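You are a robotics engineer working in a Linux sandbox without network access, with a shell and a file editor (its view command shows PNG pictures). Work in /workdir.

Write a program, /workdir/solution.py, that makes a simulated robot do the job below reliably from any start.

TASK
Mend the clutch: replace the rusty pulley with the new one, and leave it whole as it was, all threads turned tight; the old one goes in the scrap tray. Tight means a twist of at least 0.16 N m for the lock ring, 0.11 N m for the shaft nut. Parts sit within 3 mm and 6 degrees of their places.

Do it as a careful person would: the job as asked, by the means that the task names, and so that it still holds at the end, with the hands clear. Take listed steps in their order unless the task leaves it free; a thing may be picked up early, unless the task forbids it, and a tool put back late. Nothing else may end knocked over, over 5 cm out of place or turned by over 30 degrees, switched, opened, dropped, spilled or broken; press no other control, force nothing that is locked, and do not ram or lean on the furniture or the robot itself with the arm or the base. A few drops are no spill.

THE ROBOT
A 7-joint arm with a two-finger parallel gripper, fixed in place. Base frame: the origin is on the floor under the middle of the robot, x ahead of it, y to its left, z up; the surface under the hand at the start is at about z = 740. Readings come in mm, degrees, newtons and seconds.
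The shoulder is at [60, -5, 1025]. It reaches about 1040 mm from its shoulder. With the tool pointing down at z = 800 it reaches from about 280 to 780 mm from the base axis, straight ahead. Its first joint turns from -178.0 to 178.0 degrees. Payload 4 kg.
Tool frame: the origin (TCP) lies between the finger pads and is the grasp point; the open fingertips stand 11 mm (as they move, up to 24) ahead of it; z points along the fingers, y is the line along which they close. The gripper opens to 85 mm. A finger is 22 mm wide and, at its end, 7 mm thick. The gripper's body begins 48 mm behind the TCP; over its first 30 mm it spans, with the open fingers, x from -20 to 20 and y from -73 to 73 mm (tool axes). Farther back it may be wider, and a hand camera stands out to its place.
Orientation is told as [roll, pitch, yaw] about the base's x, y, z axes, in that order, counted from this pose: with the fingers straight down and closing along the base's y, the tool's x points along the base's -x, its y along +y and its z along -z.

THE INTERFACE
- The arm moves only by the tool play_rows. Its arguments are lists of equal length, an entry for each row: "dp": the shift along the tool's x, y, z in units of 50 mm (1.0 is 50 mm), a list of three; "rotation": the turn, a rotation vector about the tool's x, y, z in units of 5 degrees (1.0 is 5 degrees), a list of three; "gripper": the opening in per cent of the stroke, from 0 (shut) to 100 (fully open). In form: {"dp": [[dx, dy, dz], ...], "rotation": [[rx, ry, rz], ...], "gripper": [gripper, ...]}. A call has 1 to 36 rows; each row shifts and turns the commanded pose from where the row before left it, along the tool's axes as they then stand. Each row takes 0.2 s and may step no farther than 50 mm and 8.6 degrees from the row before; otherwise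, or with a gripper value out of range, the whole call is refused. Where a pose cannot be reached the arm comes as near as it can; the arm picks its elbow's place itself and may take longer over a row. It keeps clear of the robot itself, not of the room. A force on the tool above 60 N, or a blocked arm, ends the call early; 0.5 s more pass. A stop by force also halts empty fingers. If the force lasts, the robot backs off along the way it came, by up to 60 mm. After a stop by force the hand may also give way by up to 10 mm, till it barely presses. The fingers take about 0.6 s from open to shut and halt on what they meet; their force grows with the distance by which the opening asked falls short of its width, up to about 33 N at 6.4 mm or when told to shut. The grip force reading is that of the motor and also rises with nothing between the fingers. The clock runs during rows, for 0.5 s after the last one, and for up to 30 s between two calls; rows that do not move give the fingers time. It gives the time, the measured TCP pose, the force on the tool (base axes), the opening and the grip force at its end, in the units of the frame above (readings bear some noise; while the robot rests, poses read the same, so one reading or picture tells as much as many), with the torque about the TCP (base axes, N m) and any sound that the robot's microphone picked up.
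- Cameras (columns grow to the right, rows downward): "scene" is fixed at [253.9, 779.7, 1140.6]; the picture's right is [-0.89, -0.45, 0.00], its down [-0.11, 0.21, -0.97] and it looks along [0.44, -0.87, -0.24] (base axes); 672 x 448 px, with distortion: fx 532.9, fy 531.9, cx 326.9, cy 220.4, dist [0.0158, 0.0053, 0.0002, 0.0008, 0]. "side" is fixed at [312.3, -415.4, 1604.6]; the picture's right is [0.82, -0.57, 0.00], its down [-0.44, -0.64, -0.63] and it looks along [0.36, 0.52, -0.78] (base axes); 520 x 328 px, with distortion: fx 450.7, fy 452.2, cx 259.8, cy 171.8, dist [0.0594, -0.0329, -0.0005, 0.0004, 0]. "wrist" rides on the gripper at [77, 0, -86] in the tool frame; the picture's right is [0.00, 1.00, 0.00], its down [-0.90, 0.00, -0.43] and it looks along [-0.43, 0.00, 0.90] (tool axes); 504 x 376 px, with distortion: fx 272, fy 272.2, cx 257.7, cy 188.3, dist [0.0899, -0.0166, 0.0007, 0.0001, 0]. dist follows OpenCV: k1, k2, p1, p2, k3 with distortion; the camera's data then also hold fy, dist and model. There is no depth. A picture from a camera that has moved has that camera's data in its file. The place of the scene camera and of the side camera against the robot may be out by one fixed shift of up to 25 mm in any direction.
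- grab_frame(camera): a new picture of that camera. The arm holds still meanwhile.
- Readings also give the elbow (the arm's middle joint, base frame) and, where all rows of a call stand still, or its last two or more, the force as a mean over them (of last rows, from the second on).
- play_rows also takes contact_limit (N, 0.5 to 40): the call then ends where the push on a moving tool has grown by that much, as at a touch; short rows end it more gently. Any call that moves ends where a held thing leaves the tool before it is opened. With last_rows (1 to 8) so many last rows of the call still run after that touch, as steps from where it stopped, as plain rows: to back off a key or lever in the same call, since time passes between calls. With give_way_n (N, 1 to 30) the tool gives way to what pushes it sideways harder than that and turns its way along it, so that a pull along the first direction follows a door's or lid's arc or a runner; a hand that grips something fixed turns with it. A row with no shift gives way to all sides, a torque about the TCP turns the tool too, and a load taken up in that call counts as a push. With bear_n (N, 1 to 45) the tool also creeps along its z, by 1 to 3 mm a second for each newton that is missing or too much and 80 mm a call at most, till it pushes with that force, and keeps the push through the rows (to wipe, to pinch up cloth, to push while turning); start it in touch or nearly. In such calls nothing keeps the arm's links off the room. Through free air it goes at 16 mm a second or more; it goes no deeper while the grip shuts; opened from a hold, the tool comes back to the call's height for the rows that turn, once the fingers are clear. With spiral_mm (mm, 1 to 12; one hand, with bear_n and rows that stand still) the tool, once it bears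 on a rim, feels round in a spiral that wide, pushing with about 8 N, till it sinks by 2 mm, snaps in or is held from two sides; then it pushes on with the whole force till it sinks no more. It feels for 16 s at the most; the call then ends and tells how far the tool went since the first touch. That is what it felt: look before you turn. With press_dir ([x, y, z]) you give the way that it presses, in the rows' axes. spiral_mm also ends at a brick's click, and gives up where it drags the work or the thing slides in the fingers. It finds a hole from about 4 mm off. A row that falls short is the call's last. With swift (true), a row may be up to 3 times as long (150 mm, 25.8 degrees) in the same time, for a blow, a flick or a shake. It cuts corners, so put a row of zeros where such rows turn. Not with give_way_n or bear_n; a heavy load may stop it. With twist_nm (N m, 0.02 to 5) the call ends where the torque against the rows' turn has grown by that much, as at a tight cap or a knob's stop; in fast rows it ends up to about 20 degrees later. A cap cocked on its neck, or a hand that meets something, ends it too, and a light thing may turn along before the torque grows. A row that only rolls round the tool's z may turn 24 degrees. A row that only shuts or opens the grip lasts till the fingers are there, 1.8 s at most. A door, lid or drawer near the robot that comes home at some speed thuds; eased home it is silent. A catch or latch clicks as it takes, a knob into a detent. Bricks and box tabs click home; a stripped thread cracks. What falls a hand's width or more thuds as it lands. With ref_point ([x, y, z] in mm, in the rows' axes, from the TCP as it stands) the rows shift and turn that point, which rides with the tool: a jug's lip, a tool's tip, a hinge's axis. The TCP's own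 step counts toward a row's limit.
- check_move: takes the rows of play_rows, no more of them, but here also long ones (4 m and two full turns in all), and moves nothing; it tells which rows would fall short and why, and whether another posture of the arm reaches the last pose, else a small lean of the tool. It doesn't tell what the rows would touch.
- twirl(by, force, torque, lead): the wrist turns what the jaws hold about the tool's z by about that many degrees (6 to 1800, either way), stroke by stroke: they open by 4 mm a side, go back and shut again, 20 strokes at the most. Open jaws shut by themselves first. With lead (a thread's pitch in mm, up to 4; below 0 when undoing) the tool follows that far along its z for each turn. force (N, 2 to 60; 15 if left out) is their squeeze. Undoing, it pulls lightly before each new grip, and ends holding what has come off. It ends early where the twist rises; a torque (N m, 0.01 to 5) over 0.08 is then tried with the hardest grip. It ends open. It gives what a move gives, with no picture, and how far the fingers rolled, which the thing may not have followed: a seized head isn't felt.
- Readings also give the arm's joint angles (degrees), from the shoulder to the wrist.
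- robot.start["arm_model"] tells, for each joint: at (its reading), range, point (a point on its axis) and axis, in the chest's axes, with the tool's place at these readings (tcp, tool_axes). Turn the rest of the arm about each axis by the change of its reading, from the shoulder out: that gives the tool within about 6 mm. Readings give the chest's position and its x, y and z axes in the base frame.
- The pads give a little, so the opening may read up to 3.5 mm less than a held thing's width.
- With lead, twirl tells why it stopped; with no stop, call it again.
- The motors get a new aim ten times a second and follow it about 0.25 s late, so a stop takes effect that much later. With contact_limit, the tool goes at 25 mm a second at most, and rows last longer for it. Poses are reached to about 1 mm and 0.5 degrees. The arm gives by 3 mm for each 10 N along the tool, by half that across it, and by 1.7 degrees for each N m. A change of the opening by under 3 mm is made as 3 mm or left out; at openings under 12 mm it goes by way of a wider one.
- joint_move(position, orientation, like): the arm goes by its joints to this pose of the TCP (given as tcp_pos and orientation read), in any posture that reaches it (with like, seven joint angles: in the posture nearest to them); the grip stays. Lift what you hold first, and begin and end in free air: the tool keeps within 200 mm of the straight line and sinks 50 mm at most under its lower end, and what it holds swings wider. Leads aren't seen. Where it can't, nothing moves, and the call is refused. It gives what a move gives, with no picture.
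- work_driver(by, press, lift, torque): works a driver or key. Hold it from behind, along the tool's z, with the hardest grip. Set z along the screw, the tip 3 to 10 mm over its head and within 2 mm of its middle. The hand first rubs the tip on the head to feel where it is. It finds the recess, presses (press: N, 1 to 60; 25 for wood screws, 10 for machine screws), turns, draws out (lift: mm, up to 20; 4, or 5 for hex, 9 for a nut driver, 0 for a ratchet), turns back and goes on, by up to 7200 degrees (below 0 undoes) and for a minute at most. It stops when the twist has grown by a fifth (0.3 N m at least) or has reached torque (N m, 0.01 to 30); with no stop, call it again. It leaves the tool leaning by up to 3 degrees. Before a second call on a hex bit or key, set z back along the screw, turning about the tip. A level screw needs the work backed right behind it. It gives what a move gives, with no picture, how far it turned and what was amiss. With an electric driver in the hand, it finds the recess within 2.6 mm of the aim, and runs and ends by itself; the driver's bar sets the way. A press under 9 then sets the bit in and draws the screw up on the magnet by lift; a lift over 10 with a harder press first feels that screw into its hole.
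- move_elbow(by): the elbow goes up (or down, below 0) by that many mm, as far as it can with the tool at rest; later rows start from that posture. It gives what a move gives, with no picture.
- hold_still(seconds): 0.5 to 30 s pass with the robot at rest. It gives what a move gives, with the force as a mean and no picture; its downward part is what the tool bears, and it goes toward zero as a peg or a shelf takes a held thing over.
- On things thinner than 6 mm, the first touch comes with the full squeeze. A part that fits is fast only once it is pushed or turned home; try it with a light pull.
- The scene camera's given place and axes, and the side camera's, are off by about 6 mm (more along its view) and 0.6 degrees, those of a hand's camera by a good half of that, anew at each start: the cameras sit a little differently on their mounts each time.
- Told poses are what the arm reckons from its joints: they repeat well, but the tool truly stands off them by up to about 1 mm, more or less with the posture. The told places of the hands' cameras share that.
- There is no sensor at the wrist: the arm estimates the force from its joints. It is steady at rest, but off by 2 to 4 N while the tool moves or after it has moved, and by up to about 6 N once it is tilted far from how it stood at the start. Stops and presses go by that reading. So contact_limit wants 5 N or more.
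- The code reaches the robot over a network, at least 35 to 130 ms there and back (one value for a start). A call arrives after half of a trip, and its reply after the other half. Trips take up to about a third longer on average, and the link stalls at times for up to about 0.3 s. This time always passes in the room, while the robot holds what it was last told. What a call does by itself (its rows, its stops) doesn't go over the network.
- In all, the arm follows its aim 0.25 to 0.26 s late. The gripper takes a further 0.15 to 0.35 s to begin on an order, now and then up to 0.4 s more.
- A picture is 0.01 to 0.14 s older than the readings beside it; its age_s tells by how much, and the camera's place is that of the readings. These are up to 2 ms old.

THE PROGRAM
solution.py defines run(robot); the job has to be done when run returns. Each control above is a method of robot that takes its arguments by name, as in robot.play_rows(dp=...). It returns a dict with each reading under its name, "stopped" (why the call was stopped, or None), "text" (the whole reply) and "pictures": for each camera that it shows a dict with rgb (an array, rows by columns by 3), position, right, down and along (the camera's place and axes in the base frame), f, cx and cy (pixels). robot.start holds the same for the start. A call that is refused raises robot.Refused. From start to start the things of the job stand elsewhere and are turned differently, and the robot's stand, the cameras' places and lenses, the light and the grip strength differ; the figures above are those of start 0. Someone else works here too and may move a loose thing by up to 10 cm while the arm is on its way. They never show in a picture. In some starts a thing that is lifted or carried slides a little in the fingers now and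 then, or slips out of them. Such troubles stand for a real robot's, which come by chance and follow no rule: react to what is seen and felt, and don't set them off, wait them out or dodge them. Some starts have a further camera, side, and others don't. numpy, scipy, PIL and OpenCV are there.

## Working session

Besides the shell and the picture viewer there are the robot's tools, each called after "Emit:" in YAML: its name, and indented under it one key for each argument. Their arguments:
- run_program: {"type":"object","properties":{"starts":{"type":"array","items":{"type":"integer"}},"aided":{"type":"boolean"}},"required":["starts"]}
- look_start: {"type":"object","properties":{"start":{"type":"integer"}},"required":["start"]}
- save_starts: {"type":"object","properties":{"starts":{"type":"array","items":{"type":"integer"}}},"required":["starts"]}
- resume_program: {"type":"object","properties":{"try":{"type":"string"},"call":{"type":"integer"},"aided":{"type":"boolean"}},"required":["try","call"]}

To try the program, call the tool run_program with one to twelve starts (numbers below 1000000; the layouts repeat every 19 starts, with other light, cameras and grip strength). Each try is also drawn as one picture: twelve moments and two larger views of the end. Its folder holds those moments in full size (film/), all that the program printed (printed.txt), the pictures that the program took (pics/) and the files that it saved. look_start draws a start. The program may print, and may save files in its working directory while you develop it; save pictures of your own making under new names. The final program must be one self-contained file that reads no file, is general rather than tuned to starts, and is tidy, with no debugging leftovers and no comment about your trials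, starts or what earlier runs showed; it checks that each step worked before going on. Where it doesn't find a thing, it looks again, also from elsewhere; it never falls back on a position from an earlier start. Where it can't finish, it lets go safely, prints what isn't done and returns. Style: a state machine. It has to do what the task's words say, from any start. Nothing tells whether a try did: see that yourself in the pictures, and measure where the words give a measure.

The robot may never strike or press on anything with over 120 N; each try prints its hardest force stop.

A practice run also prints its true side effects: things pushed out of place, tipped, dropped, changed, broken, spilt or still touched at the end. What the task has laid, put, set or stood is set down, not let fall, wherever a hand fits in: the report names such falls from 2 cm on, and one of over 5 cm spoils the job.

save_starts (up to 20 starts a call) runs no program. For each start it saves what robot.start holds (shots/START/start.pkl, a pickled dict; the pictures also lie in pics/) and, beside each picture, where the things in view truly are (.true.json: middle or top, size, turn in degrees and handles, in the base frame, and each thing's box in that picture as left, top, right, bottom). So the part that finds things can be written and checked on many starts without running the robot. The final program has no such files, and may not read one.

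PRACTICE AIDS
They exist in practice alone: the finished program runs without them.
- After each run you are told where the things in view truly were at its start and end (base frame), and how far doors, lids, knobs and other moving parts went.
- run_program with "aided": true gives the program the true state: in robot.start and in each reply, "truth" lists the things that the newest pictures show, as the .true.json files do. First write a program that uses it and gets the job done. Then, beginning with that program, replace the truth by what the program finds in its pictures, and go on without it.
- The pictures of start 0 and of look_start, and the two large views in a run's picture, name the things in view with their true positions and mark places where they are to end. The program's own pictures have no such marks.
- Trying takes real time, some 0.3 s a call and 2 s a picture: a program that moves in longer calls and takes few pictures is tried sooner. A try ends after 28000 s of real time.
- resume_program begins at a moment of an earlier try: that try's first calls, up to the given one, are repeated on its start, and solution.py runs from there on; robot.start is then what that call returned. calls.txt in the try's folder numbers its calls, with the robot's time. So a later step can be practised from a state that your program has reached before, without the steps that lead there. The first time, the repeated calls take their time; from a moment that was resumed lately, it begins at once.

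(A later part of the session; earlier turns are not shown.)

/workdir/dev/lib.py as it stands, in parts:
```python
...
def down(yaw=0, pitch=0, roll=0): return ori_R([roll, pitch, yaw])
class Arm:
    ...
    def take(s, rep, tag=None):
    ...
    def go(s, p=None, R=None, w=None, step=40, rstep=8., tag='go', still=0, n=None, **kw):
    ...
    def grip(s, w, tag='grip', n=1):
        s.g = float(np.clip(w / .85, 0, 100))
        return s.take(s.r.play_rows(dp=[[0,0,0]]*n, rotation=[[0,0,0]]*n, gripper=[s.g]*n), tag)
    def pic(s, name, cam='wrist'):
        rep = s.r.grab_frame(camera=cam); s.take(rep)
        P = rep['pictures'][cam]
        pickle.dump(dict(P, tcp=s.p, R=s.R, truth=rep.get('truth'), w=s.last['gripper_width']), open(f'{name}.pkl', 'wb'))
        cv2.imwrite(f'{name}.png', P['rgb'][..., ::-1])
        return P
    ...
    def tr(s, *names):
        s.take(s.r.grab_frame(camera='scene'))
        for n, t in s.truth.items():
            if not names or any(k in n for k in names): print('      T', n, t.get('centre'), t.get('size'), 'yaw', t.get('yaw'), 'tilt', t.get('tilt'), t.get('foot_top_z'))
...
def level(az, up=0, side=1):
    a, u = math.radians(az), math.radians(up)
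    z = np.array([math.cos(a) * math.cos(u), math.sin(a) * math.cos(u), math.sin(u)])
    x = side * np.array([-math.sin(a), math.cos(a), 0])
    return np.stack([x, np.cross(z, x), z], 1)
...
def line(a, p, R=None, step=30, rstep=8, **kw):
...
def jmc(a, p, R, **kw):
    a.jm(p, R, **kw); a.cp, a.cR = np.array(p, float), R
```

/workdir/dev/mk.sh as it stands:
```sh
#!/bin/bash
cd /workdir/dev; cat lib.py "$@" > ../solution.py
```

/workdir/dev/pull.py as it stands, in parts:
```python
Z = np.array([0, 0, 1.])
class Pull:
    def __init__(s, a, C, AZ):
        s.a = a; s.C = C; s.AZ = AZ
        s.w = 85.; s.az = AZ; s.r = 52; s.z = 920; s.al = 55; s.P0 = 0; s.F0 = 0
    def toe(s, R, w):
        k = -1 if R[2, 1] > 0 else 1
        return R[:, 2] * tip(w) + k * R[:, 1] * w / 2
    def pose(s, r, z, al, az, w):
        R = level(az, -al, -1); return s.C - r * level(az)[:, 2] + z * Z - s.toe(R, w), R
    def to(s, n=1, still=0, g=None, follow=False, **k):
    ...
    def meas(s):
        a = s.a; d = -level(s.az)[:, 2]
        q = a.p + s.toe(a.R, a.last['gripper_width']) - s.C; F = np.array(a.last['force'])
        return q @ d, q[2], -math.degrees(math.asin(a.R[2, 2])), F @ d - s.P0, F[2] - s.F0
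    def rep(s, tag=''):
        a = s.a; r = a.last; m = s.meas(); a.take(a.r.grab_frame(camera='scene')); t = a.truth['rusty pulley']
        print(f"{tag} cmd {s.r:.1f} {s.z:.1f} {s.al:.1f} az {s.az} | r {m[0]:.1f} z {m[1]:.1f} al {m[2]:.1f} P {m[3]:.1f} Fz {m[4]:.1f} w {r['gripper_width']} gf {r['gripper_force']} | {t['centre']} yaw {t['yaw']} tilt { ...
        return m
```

```bash
cd /workdir/dev; python3 - <<'E'
s=open('pull.py').read()
s=s.replace("        a = s.a; r = a.last; m = s.meas();","        a = s.a; r = a.last; m = s.meas(); LOG.append(dict(cp=a.cp, cR=a.cR, p=a.p, R=a.R, q=r['joint angles'], F=r['force'], T=r['ft_torque'], w=r['gripper_width'])); pickle.dump(LOG, open('log.pkl', 'wb'));")
s="LOG = []\n"+s
open('pull.py','w').write(s)
E
cat > e17.py <<'E'
def run(robot):
    a = Arm(robot)
    C = np.array([661, 30, 0.]); AZ = 68
    a.go([520, 100, 1020]); jmc(a, [600, -80, 1000], down(158))
    S = Pull(a, C, AZ); to, rep = S.to, S.rep; S.al = 58
    line(a, *S.pose(S.r, S.z, S.al, S.az, S.w), w=85)
    to(6, 2, z=865); m = rep('near'); S.P0, S.F0 = m[3:]
    to(6, 1, r=50, z=848.5)
    to(5, 1, r=44.5)
    to(8, 0, z=853.5, r=43); rep()
    to(4, 2, w=78, g=78)
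    to(2, 3, w=77, g=69); m = rep('squeeze')
    sa, ca = math.sin(math.radians(S.al)), math.cos(math.radians(S.al))
    w0 = a.last['gripper_width']
    for i in range(7):
        w = a.last['gripper_width']; h = (w0 - w) / ca
        if h > 13: break
        s = min(3 + h * .5, 8)
        to(10 if i else 5, az=AZ + (15 if i % 2 else -15), w=w - .5, r=47.5 - s * ca - 1.5, z=853 + h + 1.5 - s * sa, g=w - 8); m = rep(f'h {h:.1f}')
    w = a.last['gripper_width']; ze = m[1] + (47.7 - m[0]) * sa / ca; print('edge', ze)
    to(5, az=AZ, r=m[0] - 6, z=m[1] + 3, w=w); m = rep('mid')
    to(1, 3, g=w - 1); m = rep('ease')
    to(1, 3, g=w + 3, w=w + 3); m = rep('ease')
    to(6, 1, w=80, follow=True); m = rep('open')
    for al in (45, 32, 20, 10, 0):
        to(5, al=al, r=m[0] - 6, z=ze - (47.7 - m[0]) * math.tan(math.radians(al)) + 2); m = rep()
    a.pic('c0')
    to(6, 1, r=m[0] - 7); m = rep('in')
    for w in (68, 55, 42, 31):
        to(4, 1, w=w, follow=True, r=m[0] - 4); m = rep(f'w {w}')
    to(2, 3, w=26, g=0); m = rep('shut'); a.pic('d0')
    for i in range(10):
        to(8, az=AZ + (8 if S.az < AZ else -8), z=m[1] + 6, al=S.al - .7 * m[2], r=m[0] - 1.5); m = rep()
        if i % 3 == 2: a.pic(f'e{i:02d}')
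        if a.last['stopped'] or m[1] > 878: break
    a.pic('f0'); a.tr('compressor')
E
./mk.sh pull.py e17.py
```

```text
(no output)
```

Emit:
resume_program:
  try: "006_start0"
  call: 97
  aided: true

```text
start 0: the program ran to its end; ended at 518 s after 60 calls; force stops 0; side effects: none; picture: runs/020_start0/film.png
truly, at the start (base frame, mm): new pulley middle [725.0, 283.0, 762.0], turned 34.0 degrees; drive plate middle [661.0, 30.0, 893.0], turned -90.0 degrees; shaft nut middle [661.0, 30.0, 911.0], turned -90.0 degrees; rusty pulley middle [661.0, 30.0, 866.0], turned -90.0 degrees; scrap tray top [681.0, -185.0, 753.0], turned -90.0 degrees
truly, at the end (base frame, mm): new pulley middle [725.0, 284.0, 762.0], turned 34.0 degrees; drive plate middle [480.0, -90.0, 760.0], turned -90.0 degrees; lock ring middle [541.0, 221.0, 753.0], turned 90.0 degrees; shaft nut middle [561.0, 151.0, 753.0], turned 30.0 degrees; rusty pulley middle [661.0, 31.0, 866.0], turned -103.0 degrees; scrap tray top [681.0, -184.0, 753.0], turned -90.0 degrees; small compressor middle [661.0, 31.0, 833.0], turned -90.0 degrees; clutch repair board middle [646.0, 31.0, 744.0], turned -90.0 degrees; scrap tray middle [681.0, -184.0, 763.0], turned -90.0 degrees; clutch leaflet middle [911.0, 30.0, 873.0], turned -90.0 degrees
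3 | r 42.1 z 858.0 al 58.9 P 3.5 Fz 0.2 w 68.4 gf 19.1 | [661.0, 31.0, 878.0] yaw -88.0 tilt 2 [864.0, 893.0] None
edge 866.8695845062833
mid cmd 36.1 861.0 58.0 az 68 | r 42.9 z 858.4 al 59.3 P 7.2 Fz -2.1 w 68.8 gf 32.2 | [661.0, 31.0, 879.0] yaw -95.0 tilt 2 [863.0, 894.0] None
ease cmd 36.1 861.0 58.0 az 68 | r 46.4 z 859.1 al 60.1 P 1.4 Fz 2.4 w 71.1 gf 12.6 | [661.0, 31.0, 866.0] yaw -96.0 tilt 0 [853.0, 879.0] None
ease cmd 36.1 861.0 58.0 az 68 | r 46.6 z 859.5 al 59.2 P 10.5 Fz 1.2 w 74.1 gf 7.0 | [661.0, 31.0, 866.0] yaw -97.0 tilt 0 [853.0, 879.0] None
open cmd 36.1 861.0 58.0 az 68 | r 46.4 z 859.7 al 58.8 P 10.5 Fz 1.6 w 81.7 gf 7.8 | [661.0, 31.0, 866.0] yaw -97.0 tilt 0 [853.0, 879.0] None
 cmd 40.4 867.6 45.0 az 68 | r 46.2 z 864.6 al 46.0 P 4.7 Fz -3.7 w 80.9 gf 5.5 | [661.0, 31.0, 866.0] yaw -98.0 tilt 0 [853.0, 879.0] None
 cmd 40.2 867.9 32.0 az 68 | r 45.7 z 865.3 al 33.0 P 7.7 Fz -0.2 w 80.9 gf 5.6 | [661.0, 31.0, 866.0] yaw -98.0 tilt 0 [853.0, 879.0] None
 cmd 39.7 868.2 20.0 az 68 | r 46.0 z 866.1 al 20.7 P 7.3 Fz -2.2 w 80.9 gf 4.9 | [661.0, 31.0, 866.0] yaw -98.0 tilt 0 [853.0, 879.0] None
 cmd 40.0 868.6 10.0 az 68 | r 46.3 z 866.2 al 10.8 P 3.9 Fz -3.2 w 80.9 gf 4.2 | [661.0, 31.0, 866.0] yaw -97.0 tilt 0 [853.0, 879.0] None
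 cmd 40.3 868.9 0.0 az 68 | r 46.6 z 866.3 al 0.8 P 5.9 Fz -3.3 w 80.9 gf 4.5 | [661.0, 31.0, 866.0] yaw -97.0 tilt 0 [853.0, 879.0] None
in cmd 39.6 868.9 0.0 az 68 | r 46.6 z 866.4 al 0.9 P 6.6 Fz -3.0 w 80.9 gf 4.9 | [661.0, 31.0, 866.0] yaw -97.0 tilt 0 [853.0, 879.0] None
w 68 cmd 42.6 868.9 0.0 az 68 | r 46.4 z 867.1 al 0.7 P 3.2 Fz -0.7 w 68.4 gf 2.5 | [661.0, 31.0, 866.0] yaw -99.0 tilt 0 [853.0, 879.0] None
w 55 cmd 42.4 868.9 0.0 az 68 | r 46.4 z 867.4 al 0.3 P 5.9 Fz 1.9 w 55.9 gf 1.9 | [661.0, 31.0, 866.0] yaw -98.0 tilt 0 [853.0, 879.0] None
w 42 cmd 42.4 868.9 0.0 az 68 | r 46.5 z 867.3 al 0.4 P 6.1 Fz 2.4 w 42.9 gf 1.4 | [662.0, 31.0, 866.0] yaw -98.0 tilt 0 [853.0, 879.0] None
w 31 cmd 42.5 868.9 0.0 az 68 | r 46.4 z 868.1 al 0.1 P 5.5 Fz 1.6 w 31.5 gf 1.2 | [662.0, 31.0, 866.0] yaw -99.0 tilt 0 [853.0, 879.0] None
shut cmd 42.5 868.9 0.0 az 68 | r 45.9 z 879.9 al 0.4 P 5.7 Fz -1.3 w 0.0 gf 23.7 | [661.0, 31.0, 866.0] yaw -101.0 tilt 1 [852.0, 880.0] None
 cmd 44.4 885.9 -0.3 az 60 | r 43.7 z 898.3 al 0.0 P -1.5 Fz 1.3 w 0.0 gf 23.4 | [661.0, 31.0, 866.0] yaw -103.0 tilt 0 [853.0, 879.0] None
      T small compressor [661.0, 31.0, 833.0] [150.0, 130.0, 168.0] yaw -90.0 tilt 0 [749.0, 916.0]
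```

```bash
cd /workdir; cut -c1-190 runs/020_start0/printed.txt | head -22 | tail -19
```

```text
near cmd 52.0 865.0 58.0 az 68 | r 51.9 z 864.8 al 58.2 P 0.3 Fz 0.9 w 85.1 gf 0.1 | [661.0, 30.0, 866.0] yaw -90.0 tilt 0 [853.0, 879.0] None
 cmd 43.0 853.5 58.0 az 68 | r 46.2 z 849.5 al 58.3 P 3.1 Fz -3.0 w 85.1 gf 0.6 | [661.0, 30.0, 866.0] yaw -91.0 tilt 1 [852.0, 880.0] None
squeeze cmd 43.0 853.5 58.0 az 68 | r 46.2 z 850.4 al 58.8 P 3.1 Fz -3.2 w 76.0 gf 19.2 | [661.0, 30.0, 866.0] yaw -90.0 tilt 1 [853.0, 880.0] None
h 0.0 cmd 44.4 852.0 58.0 az 53 | r 45.6 z 851.6 al 59.1 P 2.0 Fz 0.8 w 74.5 gf 19.1 | [661.0, 31.0, 870.0] yaw -105.0 tilt 0 [857.0, 883.0] None
h 2.8 cmd 43.7 853.6 58.0 az 83 | r 45.0 z 853.8 al 59.1 P 2.7 Fz 1.5 w 73.0 gf 18.3 | [661.0, 31.0, 872.0] yaw -75.0 tilt 1 [858.0, 887.0] None
h 5.7 cmd 42.9 855.2 58.0 az 53 | r 44.5 z 854.8 al 59.1 P 1.9 Fz 0.0 w 71.8 gf 20.1 | [661.0, 31.0, 874.0] yaw -105.0 tilt 1 [860.0, 888.0] None
h 7.9 cmd 42.3 856.5 58.0 az 83 | r 43.8 z 856.4 al 59.0 P 2.9 Fz 1.2 w 70.7 gf 19.3 | [661.0, 31.0, 876.0] yaw -76.0 tilt 2 [861.0, 891.0] None
h 10.0 cmd 41.8 857.7 58.0 az 53 | r 43.3 z 857.4 al 59.2 P 1.7 Fz 0.9 w 69.5 gf 20.8 | [661.0, 31.0, 878.0] yaw -104.0 tilt 1 [863.0, 892.0] None
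h 12.3 cmd 41.8 860.0 58.0 az 83 | r 42.1 z 858.0 al 58.9 P 3.5 Fz 0.2 w 68.4 gf 19.1 | [661.0, 31.0, 878.0] yaw -88.0 tilt 2 [864.0, 893.0] None
edge 866.8695845062833
mid cmd 36.1 861.0 58.0 az 68 | r 42.9 z 858.4 al 59.3 P 7.2 Fz -2.1 w 68.8 gf 32.2 | [661.0, 31.0, 879.0] yaw -95.0 tilt 2 [863.0, 894.0] None
ease cmd 36.1 861.0 58.0 az 68 | r 46.4 z 859.1 al 60.1 P 1.4 Fz 2.4 w 71.1 gf 12.6 | [661.0, 31.0, 866.0] yaw -96.0 tilt 0 [853.0, 879.0] None
ease cmd 36.1 861.0 58.0 az 68 | r 46.6 z 859.5 al 59.2 P 10.5 Fz 1.2 w 74.1 gf 7.0 | [661.0, 31.0, 866.0] yaw -97.0 tilt 0 [853.0, 879.0] None
open cmd 36.1 861.0 58.0 az 68 | r 46.4 z 859.7 al 58.8 P 10.5 Fz 1.6 w 81.7 gf 7.8 | [661.0, 31.0, 866.0] yaw -97.0 tilt 0 [853.0, 879.0] None
 cmd 40.4 867.6 45.0 az 68 | r 46.2 z 864.6 al 46.0 P 4.7 Fz -3.7 w 80.9 gf 5.5 | [661.0, 31.0, 866.0] yaw -98.0 tilt 0 [853.0, 879.0] None
 cmd 40.2 867.9 32.0 az 68 | r 45.7 z 865.3 al 33.0 P 7.7 Fz -0.2 w 80.9 gf 5.6 | [661.0, 31.0, 866.0] yaw -98.0 tilt 0 [853.0, 879.0] None
 cmd 39.7 868.2 20.0 az 68 | r 46.0 z 866.1 al 20.7 P 7.3 Fz -2.2 w 80.9 gf 4.9 | [661.0, 31.0, 866.0] yaw -98.0 tilt 0 [853.0, 879.0] None
 cmd 40.0 868.6 10.0 az 68 | r 46.3 z 866.2 al 10.8 P 3.9 Fz -3.2 w 80.9 gf 4.2 | [661.0, 31.0, 866.0] yaw -97.0 tilt 0 [853.0, 879.0] None
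 cmd 40.3 868.9 0.0 az 68 | r 46.6 z 866.3 al 0.8 P 5.9 Fz -3.3 w 80.9 gf 4.5 | [661.0, 31.0, 866.0] yaw -97.0 tilt 0 [853.0, 879.0] None
```

```bash
cd /workdir/dev; cat > e18.py <<'E'
def run(robot):
    a = Arm(robot)
    C = np.array([661, 30, 0.]); AZ = 68
    a.go([520, 100, 1020]); jmc(a, [600, -80, 1000], down(158))
    S = Pull(a, C, AZ); to, rep = S.to, S.rep; S.al = 58
    line(a, *S.pose(S.r, S.z, S.al, S.az, S.w), w=85)
    to(6, 2, z=865); m = rep('near'); S.P0, S.F0 = m[3:]
    to(6, 1, r=50, z=848.5)
    to(5, 1, r=44.5)
    to(8, 0, z=853.5, r=43)
    to(4, 2, w=78, g=78)
    to(2, 3, w=77, g=69); m = rep('squeeze')
    sa, ca = math.sin(math.radians(S.al)), math.cos(math.radians(S.al))
    w0 = a.last['gripper_width']
    for i in range(7):
        w = a.last['gripper_width']; h = (w0 - w) / ca
        if h > 11.5: break
        s = min(3 + h * .5, 8)
        to(10 if i else 5, az=AZ + (15 if i % 2 else -15), w=w - .5, r=47.5 - s * ca - 1.5, z=853 + h + 1.5 - s * sa, g=w - 8); m = rep(f'h {h:.1f}')
    w = a.last['gripper_width']; ze = m[1] + (47.7 - m[0]) * sa / ca; print('edge', ze)
    zt = lambda al: ze - 5.7 * math.tan(math.radians(al))
    need = lambda al: 46 * math.sin(math.radians(al)) + (916 - zt(al)) * math.cos(math.radians(al))
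    print('need', [round(need(x), 1) for x in (58, 52, 46, 40, 34)])
    to(5, az=AZ, r=39, z=zt(58) + 2, w=w); m = rep('mid')
    for al in (52, 46, 40, 34, 28):
        g = min(need(al), a.last['gripper_width'] + 1) - 4
        to(3, al=al, r=38, z=zt(al) + 2.5, w=need(al) if al > 37 else g, g=g); m = rep(f'g {g:.1f}')
    for al in (18, 9, 0):
        to(4, al=al, r=m[0] - 5, z=zt(al) + 2); m = rep()
    a.pic('c0')
    to(6, 1, r=m[0] - 7); m = rep('in')
    for w in (55, 42, 31):
        to(4, 1, w=w, follow=True, r=m[0] - 4); m = rep(f'w {w}')
    to(2, 3, w=26, g=0); m = rep('shut'); a.pic('d0')
    for i in range(10):
        to(8, az=AZ + (8 if S.az < AZ else -8), z=m[1] + 6, al=S.al - .7 * m[2], r=m[0] - 1.5); m = rep()
        if i % 3 == 2: a.pic(f'e{i:02d}')
        if a.last['stopped'] or m[1] > 878: break
    a.pic('f0'); a.tr('compressor')
E
./mk.sh pull.py e18.py
```

```text
(no output)
```

Emit:
resume_program:
  try: "006_start0"
  call: 97
  aided: true

```text
start 0: the program ran to its end; ended at 528 s after 74 calls; force stops 0; side effects: ac worn is still touched; picture: runs/021_start0/film.png
truly, at the start (base frame, mm): new pulley middle [725.0, 283.0, 762.0], turned 34.0 degrees; drive plate middle [661.0, 30.0, 893.0], turned -90.0 degrees; shaft nut middle [661.0, 30.0, 911.0], turned -90.0 degrees; rusty pulley middle [661.0, 30.0, 866.0], turned -90.0 degrees; scrap tray top [681.0, -185.0, 753.0], turned -90.0 degrees
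truly, at the end (base frame, mm): new pulley middle [725.0, 284.0, 762.0], turned 34.0 degrees; drive plate middle [480.0, -90.0, 760.0], turned -90.0 degrees; lock ring middle [540.0, 221.0, 753.0], turned 90.0 degrees; shaft nut middle [561.0, 151.0, 753.0], turned 30.0 degrees; rusty pulley middle [663.0, 30.0, 878.0], turned -91.0 degrees; scrap tray top [681.0, -184.0, 753.0], turned -90.0 degrees; small compressor middle [663.0, 29.0, 833.0], turned -89.0 degrees; clutch repair board middle [646.0, 31.0, 744.0], turned -90.0 degrees; scrap tray middle [681.0, -184.0, 763.0], turned -90.0 degrees; clutch leaflet middle [911.0, 30.0, 873.0], turned -90.0 degrees
ne
 cmd 34.5 864.3 9.0 az 68 | r 39.7 z 862.6 al 9.7 P 4.9 Fz -5.8 w 68.4 gf 4.5 | [661.0, 31.0, 877.0] yaw -89.0 tilt 2 [862.0, 891.0] None
 cmd 34.7 865.2 0.0 az 68 | r 40.2 z 863.3 al 1.0 P 4.7 Fz -5.1 w 68.4 gf 5.5 | [661.0, 31.0, 876.0] yaw -89.0 tilt 2 [862.0, 891.0] None
in cmd 33.2 865.2 0.0 az 68 | r 40.1 z 863.3 al 1.0 P 4.7 Fz -5.3 w 68.4 gf 5.2 | [661.0, 31.0, 876.0] yaw -89.0 tilt 2 [862.0, 891.0] None
w 55 cmd 36.1 865.2 0.0 az 68 | r 40.1 z 863.4 al 0.8 P 2.6 Fz -5.3 w 56.6 gf 4.2 | [661.0, 31.0, 876.0] yaw -89.0 tilt 2 [862.0, 891.0] None
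w 42 cmd 36.1 865.2 0.0 az 68 | r 40.2 z 863.4 al 0.5 P 4.0 Fz -5.6 w 43.3 gf 3.9 | [661.0, 31.0, 876.0] yaw -89.0 tilt 2 [862.0, 891.0] None
w 31 cmd 36.2 865.2 0.0 az 68 | r 40.2 z 863.3 al 0.3 P 2.7 Fz -5.0 w 32.3 gf 3.3 | [661.0, 31.0, 876.0] yaw -88.0 tilt 2 [862.0, 891.0] None
shut cmd 36.2 865.2 0.0 az 68 | r 40.0 z 863.7 al 0.6 P 4.2 Fz 0.0 w 25.8 gf 33.0 | [661.0, 31.0, 876.0] yaw -88.0 tilt 2 [862.0, 891.0] None
 cmd 38.5 869.7 -0.4 az 60 | r 40.7 z 864.0 al 0.7 P -1.9 Fz -7.0 w 25.8 gf 32.9 | [661.0, 31.0, 877.0] yaw -92.0 tilt 2 [862.0, 891.0] None
 cmd 39.2 870.0 -0.9 az 76 | r 40.4 z 864.0 al -0.2 P 2.6 Fz -7.2 w 25.8 gf 33.2 | [662.0, 30.0, 877.0] yaw -91.0 tilt 2 [862.0, 891.0] None
 cmd 38.9 870.0 -0.8 az 60 | r 40.8 z 864.2 al 0.3 P -3.0 Fz -9.2 w 25.8 gf 33.4 | [662.0, 30.0, 877.0] yaw -93.0 tilt 2 [862.0, 892.0] None
 cmd 39.3 870.2 -1.0 az 76 | r 41.1 z 864.7 al 0.0 P 1.6 Fz -10.1 w 25.8 gf 32.7 | [663.0, 29.0, 877.0] yaw -91.0 tilt 2 [862.0, 892.0] None
 cmd 39.6 870.7 -1.0 az 60 | r 41.0 z 864.9 al 0.3 P -3.5 Fz -6.6 w 25.8 gf 32.3 | [663.0, 29.0, 877.0] yaw -93.0 tilt 2 [862.0, 892.0] None
 cmd 39.5 870.9 -1.2 az 76 | r 41.0 z 865.0 al -0.2 P 0.8 Fz -8.2 w 25.8 gf 32.4 | [663.0, 29.0, 877.0] yaw -91.0 tilt 2 [863.0, 892.0] None
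 cmd 39.5 871.0 -1.0 az 60 | r 40.9 z 865.4 al 0.2 P -5.7 Fz -9.8 w 25.8 gf 32.6 | [663.0, 29.0, 878.0] yaw -92.0 tilt 2 [863.0, 893.0] None
 cmd 39.4 871.4 -1.2 az 76 | r 41.0 z 865.4 al -0.1 P -1.2 Fz -7.2 w 25.8 gf 32.6 | [663.0, 30.0, 878.0] yaw -91.0 tilt 2 [863.0, 893.0] None
 cmd 39.5 871.4 -1.1 az 60 | r 40.8 z 865.7 al 0.2 P -5.8 Fz -15.1 w 25.8 gf 32.9 | [663.0, 30.0, 878.0] yaw -92.0 tilt 2 [863.0, 893.0] None
 cmd 39.3 871.7 -1.3 az 76 | r 40.9 z 865.8 al -0.3 P 1.6 Fz -14.2 w 25.8 gf 32.2 | [663.0, 30.0, 878.0] yaw -91.0 tilt 2 [863.0, 893.0] None
      T small compressor [663.0, 29.0, 833.0] [150.0, 130.0, 168.0] yaw -89.0 tilt 0 [749.0, 916.0]
```

```bash
cd /workdir; cut -c1-190 runs/021_start0/printed.txt | head -22 | tail -19
```

```text
near cmd 52.0 865.0 58.0 az 68 | r 51.9 z 864.9 al 58.2 P 0.3 Fz 1.0 w 85.1 gf 0.0 | [661.0, 30.0, 866.0] yaw -90.0 tilt 0 [853.0, 879.0] None
squeeze cmd 43.0 853.5 58.0 az 68 | r 46.6 z 850.4 al 58.9 P 3.5 Fz -3.6 w 76.0 gf 19.5 | [661.0, 30.0, 866.0] yaw -90.0 tilt 1 [853.0, 880.0] None
h 0.0 cmd 44.4 852.0 58.0 az 53 | r 45.5 z 851.8 al 59.3 P 2.0 Fz 1.0 w 74.1 gf 18.6 | [661.0, 31.0, 869.0] yaw -105.0 tilt 0 [856.0, 882.0] None
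h 3.6 cmd 43.5 854.0 58.0 az 83 | r 44.6 z 854.4 al 59.0 P 1.4 Fz 1.7 w 72.6 gf 17.3 | [661.0, 31.0, 874.0] yaw -76.0 tilt 1 [860.0, 888.0] None
h 6.4 cmd 42.7 855.7 58.0 az 53 | r 44.2 z 855.4 al 59.1 P 0.5 Fz 0.7 w 71.1 gf 20.9 | [661.0, 31.0, 875.0] yaw -105.0 tilt 1 [861.0, 889.0] None
h 9.2 cmd 42.0 857.3 58.0 az 83 | r 44.0 z 857.3 al 59.0 P 1.9 Fz 0.3 w 69.9 gf 20.4 | [661.0, 31.0, 877.0] yaw -77.0 tilt 2 [862.0, 892.0] None
edge 863.2347128970702
need [np.float64(71.8), np.float64(73.2), np.float64(73.8), np.float64(73.7), np.float64(72.7)]
mid cmd 39.0 856.1 58.0 az 68 | r 43.7 z 857.4 al 59.1 P 5.6 Fz 3.7 w 69.9 gf 19.5 | [661.0, 31.0, 878.0] yaw -89.0 tilt 1 [863.0, 892.0] None
g 66.9 cmd 38.0 858.4 52.0 az 68 | r 41.4 z 855.9 al 52.8 P 4.7 Fz -3.5 w 71.4 gf 12.8 | [661.0, 31.0, 877.0] yaw -89.0 tilt 1 [862.0, 891.0] None
g 68.4 cmd 38.0 859.8 46.0 az 68 | r 40.0 z 856.3 al 46.8 P 2.1 Fz -5.5 w 71.8 gf 14.3 | [661.0, 31.0, 877.0] yaw -89.0 tilt 1 [862.0, 891.0] None
g 68.8 cmd 38.0 861.0 40.0 az 68 | r 39.4 z 857.5 al 40.4 P 2.7 Fz -1.3 w 71.8 gf 18.3 | [661.0, 31.0, 877.0] yaw -89.0 tilt 2 [862.0, 891.0] None
g 68.7 cmd 38.0 861.9 34.0 az 68 | r 39.7 z 858.7 al 34.1 P 2.7 Fz -4.4 w 69.9 gf 2.2 | [661.0, 31.0, 877.0] yaw -89.0 tilt 2 [862.0, 891.0] stopped in row 3: the held thing left th
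g 66.9 cmd 38.0 862.7 28.0 az 68 | r 39.5 z 860.2 al 28.1 P 2.5 Fz -9.7 w 68.0 gf 3.5 | [661.0, 31.0, 877.0] yaw -89.0 tilt 2 [862.0, 891.0] None
 cmd 34.5 863.4 18.0 az 68 | r 39.5 z 861.8 al 18.7 P 5.2 Fz -7.6 w 68.4 gf 5.6 | [661.0, 31.0, 877.0] yaw -89.0 tilt 2 [862.0, 891.0] None
 cmd 34.5 864.3 9.0 az 68 | r 39.7 z 862.6 al 9.7 P 4.9 Fz -5.8 w 68.4 gf 4.5 | [661.0, 31.0, 877.0] yaw -89.0 tilt 2 [862.0, 891.0] None
 cmd 34.7 865.2 0.0 az 68 | r 40.2 z 863.3 al 1.0 P 4.7 Fz -5.1 w 68.4 gf 5.5 | [661.0, 31.0, 876.0] yaw -89.0 tilt 2 [862.0, 891.0] None
in cmd 33.2 865.2 0.0 az 68 | r 40.1 z 863.3 al 1.0 P 4.7 Fz -5.3 w 68.4 gf 5.2 | [661.0, 31.0, 876.0] yaw -89.0 tilt 2 [862.0, 891.0] None
w 55 cmd 36.1 865.2 0.0 az 68 | r 40.1 z 863.4 al 0.8 P 2.6 Fz -5.3 w 56.6 gf 4.2 | [661.0, 31.0, 876.0] yaw -89.0 tilt 2 [862.0, 891.0] None
```

```bash
cd /workdir; tail -32 runs/021_start0/calls.txt | head -12; cd dev; cat > e19.py <<'E'
def run(robot):
    a = Arm(robot)
    C = np.array([661, 31, 0.]); AZ = 68
    S = Pull(a, C, AZ); to, rep = S.to, S.rep
    S.r, S.z, S.al, S.w = 37.1, 865.2, 0, 26; a.cp, a.cR = S.pose(S.r, S.z, S.al, S.az, S.w); a.g = 0
    S.P0, S.F0 = .3, 1.
    m = rep('start')
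    for al in (-1, -2, -3, -4, -5):
        to(3, al=al, r=m[0] - 1, z=m[1] + 5); m = rep()
        if m[1] > 868: break
    for i in range(10):
        to(5, r=m[0] - 1, z=m[1] + 6); m = rep()
        if m[1] > 880: break
    a.pic('f0'); a.tr('compressor')
E
./mk.sh pull.py e19.py
```

```text
140 502.4 s play_rows
141 502.5 s grab_frame
142 504.1 s play_rows
143 504.1 s grab_frame
144 505.7 s play_rows
145 505.7 s grab_frame
146 505.8 s grab_frame
147 507.9 s play_rows
148 508.0 s grab_frame
149 510.1 s play_rows
150 510.2 s grab_frame
151 512.4 s play_rows
```

Emit:
resume_program:
  try: "021_start0"
  call: 146
  aided: true

```text
start 0: the program ran to its end; ended at 512 s after 11 calls; force stops 0; side effects: ac worn is still touched; picture: runs/022_start0/film.png
truly, at the start (base frame, mm): new pulley middle [725.0, 283.0, 762.0], turned 34.0 degrees; drive plate middle [661.0, 30.0, 893.0], turned -90.0 degrees; shaft nut middle [661.0, 30.0, 911.0], turned -90.0 degrees; rusty pulley middle [661.0, 30.0, 866.0], turned -90.0 degrees; scrap tray top [681.0, -185.0, 753.0], turned -90.0 degrees
truly, at the end (base frame, mm): new pulley middle [725.0, 284.0, 762.0], turned 34.0 degrees; drive plate middle [480.0, -90.0, 760.0], turned -90.0 degrees; lock ring middle [540.0, 221.0, 753.0], turned 90.0 degrees; shaft nut middle [561.0, 151.0, 753.0], turned 30.0 degrees; rusty pulley middle [661.0, 32.0, 894.0], turned -90.0 degrees; scrap tray top [681.0, -184.0, 753.0], turned -90.0 degrees; small compressor middle [661.0, 31.0, 833.0], turned -90.0 degrees; clutch repair board middle [646.0, 31.0, 744.0], turned -90.0 degrees; scrap tray middle [681.0, -184.0, 763.0], turned -90.0 degrees; clutch leaflet middle [911.0, 30.0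, 873.0], turned -90.0 degrees
start cmd 37.1 865.2 0.0 az 68 | r 41.0 z 863.7 al 0.6 P 4.5 Fz -0.1 w 25.8 gf 32.8 | [661.0, 31.0, 876.0] yaw -88.0 tilt 2 [862.0, 891.0] None
 cmd 40.0 868.7 -1.0 az 68 | r 41.1 z 867.4 al 0.0 P 0.0 Fz -6.4 w 25.8 gf 32.6 | [661.0, 31.0, 880.0] yaw -89.0 tilt 1 [866.0, 895.0] None
 cmd 40.1 872.4 -2.0 az 68 | r 41.1 z 871.4 al -1.2 P 0.4 Fz -7.2 w 25.8 gf 32.5 | [661.0, 31.0, 884.0] yaw -89.0 tilt 1 [870.0, 898.0] None
 cmd 40.1 877.4 -2.0 az 68 | r 40.7 z 876.5 al -1.3 P -0.9 Fz -7.0 w 25.8 gf 33.2 | [661.0, 31.0, 889.0] yaw -90.0 tilt 1 [875.0, 904.0] None
 cmd 39.7 882.5 -2.0 az 68 | r 40.4 z 881.2 al -1.3 P -0.6 Fz -8.3 w 25.8 gf 32.9 | [661.0, 32.0, 894.0] yaw -90.0 tilt 1 [880.0, 908.0] None
      T small compressor [661.0, 31.0, 833.0] [150.0, 130.0, 168.0] yaw -90.0 tilt 0 [749.0, 916.0]
```

```bash
cd /workdir/dev; cat > e20.py <<'E'
def run(robot):
    a = Arm(robot)
    C = np.array([661, 31, 0.]); AZ = 68
    S = Pull(a, C, AZ); to, rep = S.to, S.rep
    S.r, S.z, S.al, S.w = 37.1, 865.2, 0, 26; a.cp, a.cR = S.pose(S.r, S.z, S.al, S.az, S.w); a.g = 0
    S.P0, S.F0 = .3, 1.
    to(3, al=-1.5, r=40.5, z=868); m = rep()
    to(12, al=-2.5, z=890); m = rep()
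    to(10, z=935); m = rep(); a.pic('f0')
    # to the tray
    T = C + [20, -215, 0]; u = level(45)[:, 2]; E = T + 40 * u
    S.C = E
    def tipat(beta, al, s):
        b, l = math.radians(beta), math.radians(al)
        return dict(r=95 * math.cos(b) - s * math.cos(l), z=753 + 95 * math.sin(b) - s * math.sin(l), al=al)
    k = tipat(35, 35, 7); S.az = 45; S.r, S.z, S.al = k['r'], 935, 0
    p, R = S.pose(S.r, S.z, 0, 56, S.w)
    line(a, p, R, step=15, rstep=4); rep('over')
    S.az = 56
    to(10, az=45, al=35, z=k['z'] + 30); rep('tilt'); print(a.last['joint angles'])
    to(4, 1, z=k['z'] + 10); rep('low')
    p, R = S.pose(S.r, k['z'] - 5, 35, 45, 26); line(a, p, R, step=1, contact_limit=5); m = rep('touch'); a.pic('g0', 'scene'); a.pic('g1')
    S.r, S.z = m[0], m[1]; S.C = E + [0, 0, 0]
    to(4, 1, w=46, follow=True, **tipat(31, 38, 9)); rep('open')
    for b, al in ((26, 43), (21, 48), (16, 52), (12, 55)):
        to(3, **tipat(b, al, 9)); rep()
    a.pic('g2', 'scene')
    to(8, r=S.r + 12); rep('away')
    to(5, z=S.z + 80); rep('up'); a.pic('g3', 'scene')
    a.tr()
E
./mk.sh pull.py e20.py
```

```text
(no output)
```

Emit:
resume_program:
  try: "021_start0"
  call: 146
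  aided: true

```text
start 0: the program ran to its end; ended at 536 s after 34 calls; force stops 0; side effects: none; picture: runs/023_start0/film.png
truly, at the start (base frame, mm): new pulley middle [725.0, 283.0, 762.0], turned 34.0 degrees; drive plate middle [661.0, 30.0, 893.0], turned -90.0 degrees; shaft nut middle [661.0, 30.0, 911.0], turned -90.0 degrees; rusty pulley middle [661.0, 30.0, 866.0], turned -90.0 degrees; scrap tray top [681.0, -185.0, 753.0], turned -90.0 degrees
truly, at the end (base frame, mm): new pulley middle [725.0, 284.0, 762.0], turned 34.0 degrees; drive plate middle [480.0, -90.0, 760.0], turned -90.0 degrees; lock ring middle [540.0, 221.0, 753.0], turned 90.0 degrees; shaft nut middle [561.0, 151.0, 753.0], turned 30.0 degrees; rusty pulley middle [691.0, -170.0, 766.0], turned -112.0 degrees; scrap tray top [681.0, -184.0, 753.0], turned -90.0 degrees; scrap tray middle [681.0, -184.0, 763.0], turned -90.0 degrees; small compressor middle [661.0, 31.0, 833.0], turned -90.0 degrees; clutch repair board middle [646.0, 31.0, 744.0], turned -90.0 degrees; clutch leaflet middle [911.0, 30.0, 873.0], turned -90.0 degrees
al 0.2 P -1.0 Fz -3.5 w 25.8 gf 32.6 | [692.0, -181.0, 948.0] yaw -102.0 tilt 3 [932.0, 964.0] None
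tilt cmd 72.1 833.5 35.0 az 45 | r 71.5 z 835.0 al 35.2 P -1.6 Fz -5.6 w 25.8 gf 32.9 | [686.0, -177.0, 821.0] yaw -107.0 tilt 38 [772.0, 869.0] None
[-59.4, 60.4, -30.2, 78.5, -38.6, 50.6, 25.4]
low cmd 72.1 813.5 35.0 az 45 | r 72.6 z 814.4 al 35.1 P -1.3 Fz -6.7 w 25.8 gf 32.9 | [686.0, -178.0, 801.0] yaw -107.0 tilt 38 [752.0, 849.0] None
touch cmd 72.1 813.5 35.0 az 45 | r 72.2 z 806.0 al 34.7 P -1.6 Fz -1.7 w 25.8 gf 33.0 | [687.0, -178.0, 792.0] yaw -108.0 tilt 37 [744.0, 841.0] stopped in row 11: the force on the tool
open cmd 74.3 796.4 38.0 az 45 | r 74.6 z 795.9 al 38.4 P -0.2 Fz -1.6 w 46.7 gf 1.3 | [687.0, -178.0, 788.0] yaw -110.0 tilt 30 [746.0, 830.0] None
 cmd 78.8 788.5 43.0 az 45 | r 79.2 z 788.2 al 43.3 P 0.1 Fz -1.2 w 46.7 gf 1.1 | [685.0, -179.0, 785.0] yaw -111.0 tilt 25 [748.0, 821.0] None
 cmd 82.7 780.4 48.0 az 45 | r 83.3 z 778.1 al 48.3 P 0.1 Fz 1.6 w 46.4 gf 0.1 | [691.0, -170.0, 766.0] yaw -112.0 tilt 0 [753.0, 779.0] None
 cmd 85.8 772.1 52.0 az 45 | r 85.9 z 771.2 al 52.4 P 0.1 Fz 0.4 w 46.4 gf 0.1 | [691.0, -170.0, 766.0] yaw -112.0 tilt 0 [753.0, 779.0] None
 cmd 87.8 765.4 55.0 az 45 | r 88.7 z 764.6 al 55.4 P -1.6 Fz 1.3 w 46.4 gf 0.0 | [691.0, -170.0, 766.0] yaw -112.0 tilt 0 [753.0, 779.0] None
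away cmd 99.8 765.4 55.0 az 45 | r 100.0 z 764.5 al 55.4 P -1.5 Fz -0.7 w 46.4 gf 0.1 | [691.0, -170.0, 766.0] yaw -112.0 tilt 0 [753.0, 779.0] None
up cmd 99.8 845.4 55.0 az 45 | r 99.2 z 844.9 al 55.5 P -1.5 Fz -1.2 w 46.4 gf 0.0 | [691.0, -170.0, 766.0] yaw -112.0 tilt 0 [753.0, 779.0] None
      T new pulley [725.0, 284.0, 762.0] [96.0, 96.0, 26.0] yaw 34.0 tilt 0 [749.0, 775.0]
      T drive plate [480.0, -90.0, 760.0] [95.0, 95.0, 27.0] yaw -90.0 tilt 8 [740.0, 780.0]
      T lock ring [540.0, 221.0, 753.0] [42.0, 42.0, 9.0] yaw 90.0 tilt 0 [749.0, 758.0]
      T shaft nut [561.0, 151.0, 753.0] [18.0, 18.0, 9.0] yaw 30.0 tilt 0 [749.0, 758.0]
      T rusty pulley [691.0, -170.0, 766.0] [96.0, 96.0, 26.0] yaw -112.0 tilt 0 [753.0, 779.0]
      T scrap tray [681.0, -184.0, 763.0] [150.0, 150.0, 28.0] yaw -90.0 tilt 0 [749.0, 777.0]
      T small compressor [661.0, 31.0, 833.0] [150.0, 130.0, 168.0] yaw -90.0 tilt 0 [749.0, 916.0]
      T clutch repair board [646.0, 31.0, 744.0] [710.0, 290.0, 9.0] yaw -90.0 tilt 0 [740.0, 749.0]
      T clutch leaflet [911.0, 30.0, 873.0] [420.0, 193.0, 265.0] yaw -90.0 tilt 0 [740.0, 1005.0]
```

```bash
cd /workdir; tail -2 runs/023_start0/calls.txt; cd dev; sed -i "s/t = a.truth\['rusty pulley'\]/t = a.truth[s.name]/; s/^class Pull:/class Pull:\n    name = 'rusty pulley'/" pull.py; cat > e21.py <<'E'
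def run(robot):
    a = Arm(robot); a.cp, a.cR = a.p, a.R
    C = np.array([661, 31, 0.]); AZ = 68; u = level(AZ)[:, 2]
    def rep(s=''):
        r = a.last; a.take(robot.grab_frame(camera='scene')); t = a.truth['new pulley']
        print(s, 'lag', np.round(a.p - a.cp, 1), 'p', r['tcp_pos'], r['orientation'], 'F', r['force'], 'w', r['gripper_width'], r['gripper_force'], '|', t['centre'], t['yaw'], t['tilt'], t['foot_top_z'], str(r['stopped'])[:50])
    line(a, a.p + [0, 0, 130]); line(a, [640, -50, 1000], down(158)); line(a, [660, 250, 950], down(110), w=48)
    a.take(robot.grab_frame(camera='scene')); n = np.array(a.truth['new pulley']['centre']) * [1, 1, 0]
    R = down(110); v = level(20)[:, 2]; print(R[:, 1], v)
    g = n - 29.5 * v
    line(a, g + [0, 0, 830], R, still=1); a.pic('a0')
    line(a, g + [0, 0, 782], step=8, still=2); rep('down')
    a.grip(0, n=3, tag=None); rep('shut'); a.pic('a1')
    line(a, g + [0, 0, 800], step=4); rep('lift')
    line(a, g + [-40, -20, 975], step=25); R = down(158)
    off = 29.3
    line(a, C - (off + 6) * u + [0, 0, 965], R, step=25, still=2); rep('over'); a.pic('b0')
    zc = 782 + 136
    line(a, C - (off + 6) * u + [0, 0, zc + 5], step=4, still=1); rep('thread'); a.pic('b1')
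    line(a, C - (off + 10.5) * u + [0, 0, zc + 3], step=1, still=1); rep('shift')
    line(a, C - (off + 10.5) * u + [0, 0, zc - 3], step=1, still=1); rep('set'); a.pic('b2')
    a.grip(43, n=3, tag=None); rep('open')
    line(a, a.cp + [0, 0, 40], step=4, still=1); rep('up'); a.pic('b3'); a.pic('b4', 'scene')
    a.take(robot.hold_still(seconds=10)); rep('wait')
    S = Pull(a, C, AZ); S.name = 'new pulley'
    S.r, S.z, S.al, S.w = 85, 878, 0, 50
    line(a, *S.pose(70, 940, 45, AZ, 50), w=50); line(a, *S.pose(S.r, S.z, S.al, AZ, S.w), still=1); S.rep(); a.pic('c0')
E
./mk.sh pull.py e21.py
```

```text
179 536.2 s grab_frame
180 536.3 s grab_frame
```

Emit:
resume_program:
  try: "023_start0"
  call: 180
  aided: true

```text
start 0: the program ran to its end; ended at 582 s after 37 calls; force stops 0; side effects: none; picture: runs/024_start0/film.png
truly, at the start (base frame, mm): new pulley middle [725.0, 283.0, 762.0], turned 34.0 degrees; drive plate middle [661.0, 30.0, 893.0], turned -90.0 degrees; shaft nut middle [661.0, 30.0, 911.0], turned -90.0 degrees; rusty pulley middle [661.0, 30.0, 866.0], turned -90.0 degrees; scrap tray top [681.0, -185.0, 753.0], turned -90.0 degrees
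truly, at the end (base frame, mm): new pulley middle [661.0, 277.0, 762.0], turned 40.0 degrees; drive plate middle [480.0, -90.0, 760.0], turned -90.0 degrees; lock ring middle [540.0, 221.0, 753.0], turned 90.0 degrees; shaft nut middle [561.0, 151.0, 753.0], turned 30.0 degrees; rusty pulley middle [691.0, -170.0, 766.0], turned -112.0 degrees; scrap tray top [681.0, -184.0, 753.0], turned -90.0 degrees; small compressor middle [661.0, 31.0, 833.0], turned -90.0 degrees; clutch repair board middle [646.0, 31.0, 744.0], turned -90.0 degrees; scrap tray middle [681.0, -184.0, 763.0], turned -90.0 degrees; clutch leaflet middle [911.0, 30.0, 873.0], turned -90.0 degrees
[-0.93969262 -0.34202014  0.        ] [0.93969262 0.34202014 0.        ]
down lag [-0.7 -0.1 12.8] p [696.6, 273.8, 794.8] [0.2, 0.2, 110.1] F [-2.5, -1.7, 18.8] w 48.6 4.9 | [657.0, 276.0, 762.0] 39.0 0 [749.0, 775.0] None
shut lag [ 0.8  1.  15.7] p [698.1, 274.9, 797.7] [-0.5, 0.0, 110.2] F [-3.3, -2.0, 21.6] w 0.0 22.8 | [661.0, 277.0, 762.0] 40.0 0 [749.0, 775.0] None
lift lag [0. 0. 0.] p [697.2, 274.7, 797.7] [-0.1, 0.1, 110.2] F [1.8, -0.2, 5.6] w 0.0 26.3 | [661.0, 277.0, 762.0] 40.0 0 [749.0, 775.0] stopped in row 4: the held thing left the tool; th
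over lag [ 0.3 -0.5  0.6] p [648.1, -2.2, 965.6] [-0.1, 0.0, 158.2] F [-0.6, -0.2, 2.0] w 0.0 26.2 | [661.0, 277.0, 762.0] 40.0 0 [749.0, 775.0] None
thread lag [ 0.1 -0.3  0.5] p [647.9, -2.0, 923.5] [-0.1, -0.1, 158.2] F [-0.4, 1.3, 1.4] w 0.0 26.7 | [661.0, 277.0, 762.0] 40.0 0 [749.0, 775.0] None
shift lag [ 0.5 -1.1  0.7] p [646.6, -7.0, 921.7] [-0.1, 0.0, 158.2] F [-0.7, -1.0, 1.8] w 0.0 26.8 | [661.0, 277.0, 762.0] 40.0 0 [749.0, 775.0] None
set lag [ 0.5 -1.1  0. ] p [646.6, -7.0, 915.0] [-0.1, -0.1, 158.2] F [0.2, -0.3, 3.0] w 0.0 25.9 | [661.0, 277.0, 762.0] 40.0 0 [749.0, 775.0] None
open lag [ 0.4 -1.6  0.2] p [646.5, -7.5, 915.2] [-0.1, 0.0, 158.2] F [-0.5, -1.4, 3.1] w 42.9 0.1 | [661.0, 277.0, 762.0] 40.0 0 [749.0, 775.0] None
up lag [ 0.5 -0.2  0.3] p [646.6, -6.1, 955.3] [-0.1, 0.0, 158.2] F [0.6, 0.0, 0.9] w 42.9 0.1 | [661.0, 277.0, 762.0] 40.0 0 [749.0, 775.0] None
wait lag [ 0.5 -0.2  0. ] p [646.6, -6.1, 955.0] [-0.1, 0.0, 158.2] F [0.4, 0.0, 1.0] w 42.9 0.1 | [661.0, 277.0, 762.0] 40.0 0 [749.0, 775.0] None
 cmd 85.0 878.0 0.0 az 68 | r 85.7 z 877.9 al -0.1 P -1.6 Fz 1.7 w 50.2 gf 0.1 | [661.0, 277.0, 762.0] yaw 40.0 tilt 0 [749.0, 775.0] None
```

```bash
cd /workdir/dev; python3 - <<'E'
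s=open('e21.py').read()
s=s.replace("""    line(a, g + [0, 0, 830], R, still=1); a.pic('a0')
""","""    for k in range(3):
        line(a, g + [0, 0, 815], R, still=1); rep('hover'); a.pic('a0')
        n2 = np.array(a.truth['new pulley']['centre']) * [1, 1, 0]
        if np.linalg.norm(n2 - n) < 2: break
        n = n2; g = n - 29.5 * v
""")
open('e21.py','w').write(s)
E
./mk.sh pull.py e21.py
```

```text
(no output)
```

Emit:
resume_program:
  try: "023_start0"
  call: 180
  aided: true

```text
start 0: the program ran to its end; ended at 584 s after 44 calls; force stops 0; side effects: none; picture: runs/025_start0/film.png
truly, at the start (base frame, mm): new pulley middle [725.0, 283.0, 762.0], turned 34.0 degrees; drive plate middle [661.0, 30.0, 893.0], turned -90.0 degrees; shaft nut middle [661.0, 30.0, 911.0], turned -90.0 degrees; rusty pulley middle [661.0, 30.0, 866.0], turned -90.0 degrees; scrap tray top [681.0, -185.0, 753.0], turned -90.0 degrees
truly, at the end (base frame, mm): new pulley middle [658.0, 26.0, 895.0], turned 91.0 degrees; drive plate middle [480.0, -90.0, 760.0], turned -90.0 degrees; lock ring middle [540.0, 221.0, 753.0], turned 90.0 degrees; shaft nut middle [561.0, 151.0, 753.0], turned 30.0 degrees; rusty pulley middle [691.0, -170.0, 766.0], turned -112.0 degrees; small compressor middle [661.0, 31.0, 833.0], turned -90.0 degrees; clutch repair board middle [646.0, 31.0, 744.0], turned -90.0 degrees; scrap tray middle [681.0, -184.0, 763.0], turned -90.0 degrees; clutch leaflet middle [911.0, 30.0, 873.0], turned -90.0 degrees
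[-0.93969262 -0.34202014  0.        ] [0.93969262 0.34202014 0.        ]
hover lag [-1.2  0.4  0.6] p [696.1, 274.3, 815.6] [0.1, 0.1, 110.2] F [0.8, -0.1, 1.0] w 49.0 0.1 | [658.0, 276.0, 762.0] 39.0 0 [749.0, 775.0] None
hover lag [-1.1 -0.9  0.9] p [629.2, 265.0, 815.9] [0.0, 0.1, 110.2] F [1.7, -0.7, 2.4] w 49.0 0.0 | [637.0, 274.0, 762.0] 40.0 0 [749.0, 775.0] None
hover lag [-1.  -0.9  1.5] p [608.3, 263.0, 816.5] [0.0, 0.0, 110.1] F [-1.4, -1.1, 1.1] w 49.0 0.2 | [637.0, 274.0, 762.0] 40.0 0 [749.0, 775.0] None
down lag [-1.2 -0.1  0.9] p [608.1, 263.8, 782.9] [0.0, 0.0, 110.1] F [0.6, -0.1, 3.3] w 49.0 0.1 | [637.0, 274.0, 762.0] 40.0 0 [749.0, 775.0] None
shut lag [-0.2 -0.8  1.6] p [609.1, 263.1, 783.6] [-0.1, 0.2, 110.0] F [3.4, -0.1, 4.5] w 37.2 32.3 | [637.0, 274.0, 762.0] 40.0 0 [749.0, 775.0] None
lift lag [-1.3 -0.5  0.3] p [608.0, 263.4, 800.3] [0.1, 0.0, 110.1] F [0.1, -0.5, -4.2] w 37.2 33.1 | [636.0, 274.0, 779.0] 40.0 0 [766.0, 792.0] None
over lag [-0.7 -0.2  0.1] p [647.1, -1.9, 965.1] [-0.1, 0.2, 158.3] F [0.7, 2.0, -4.5] w 37.2 33.0 | [658.0, 26.0, 944.0] 88.0 0 [930.0, 957.0] None
thread lag [-1.4 -0.8  0.5] p [646.4, -2.5, 923.5] [-0.1, 0.1, 158.2] F [1.1, -1.1, -4.3] w 37.2 32.8 | [658.0, 25.0, 902.0] 88.0 0 [889.0, 916.0] None
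shift lag [-0.4  1.8  2.6] p [645.7, -4.1, 923.6] [-0.6, 0.2, 158.3] F [1.8, 2.4, -1.5] w 37.2 31.9 | [657.0, 24.0, 902.0] 88.0 1 [888.0, 917.0] None
set lag [0.2 2.4 6.3] p [646.3, -3.5, 921.3] [-1.1, 0.3, 158.4] F [-0.4, 3.0, 3.3] w 37.2 33.3 | [658.0, 24.0, 901.0] 88.0 1 [886.0, 915.0] None
open lag [0.6 0.4 7.3] p [646.7, -5.5, 922.3] [-0.8, 0.4, 158.3] F [-0.6, -2.7, 1.8] w 42.6 0.1 | [658.0, 26.0, 895.0] 91.0 21 [859.0, 931.0] None
up lag [-0.6 -0.3  1.3] p [645.5, -6.2, 956.3] [-0.1, -0.2, 158.2] F [1.6, 0.6, 2.2] w 42.9 0.0 | [658.0, 26.0, 895.0] 91.0 21 [859.0, 931.0] None
wait lag [-0.7 -0.3  1. ] p [645.4, -6.2, 956.0] [0.0, -0.2, 158.2] F [1.5, 0.3, 1.9] w 42.9 0.1 | [658.0, 26.0, 895.0] 91.0 21 [859.0, 931.0] None
 cmd 85.0 878.0 0.0 az 68 | r 85.8 z 879.0 al 0.0 P -1.0 Fz 2.4 w 49.8 gf 0.1 | [658.0, 26.0, 895.0] yaw 91.0 tilt 21 [859.0, 931.0] None
```

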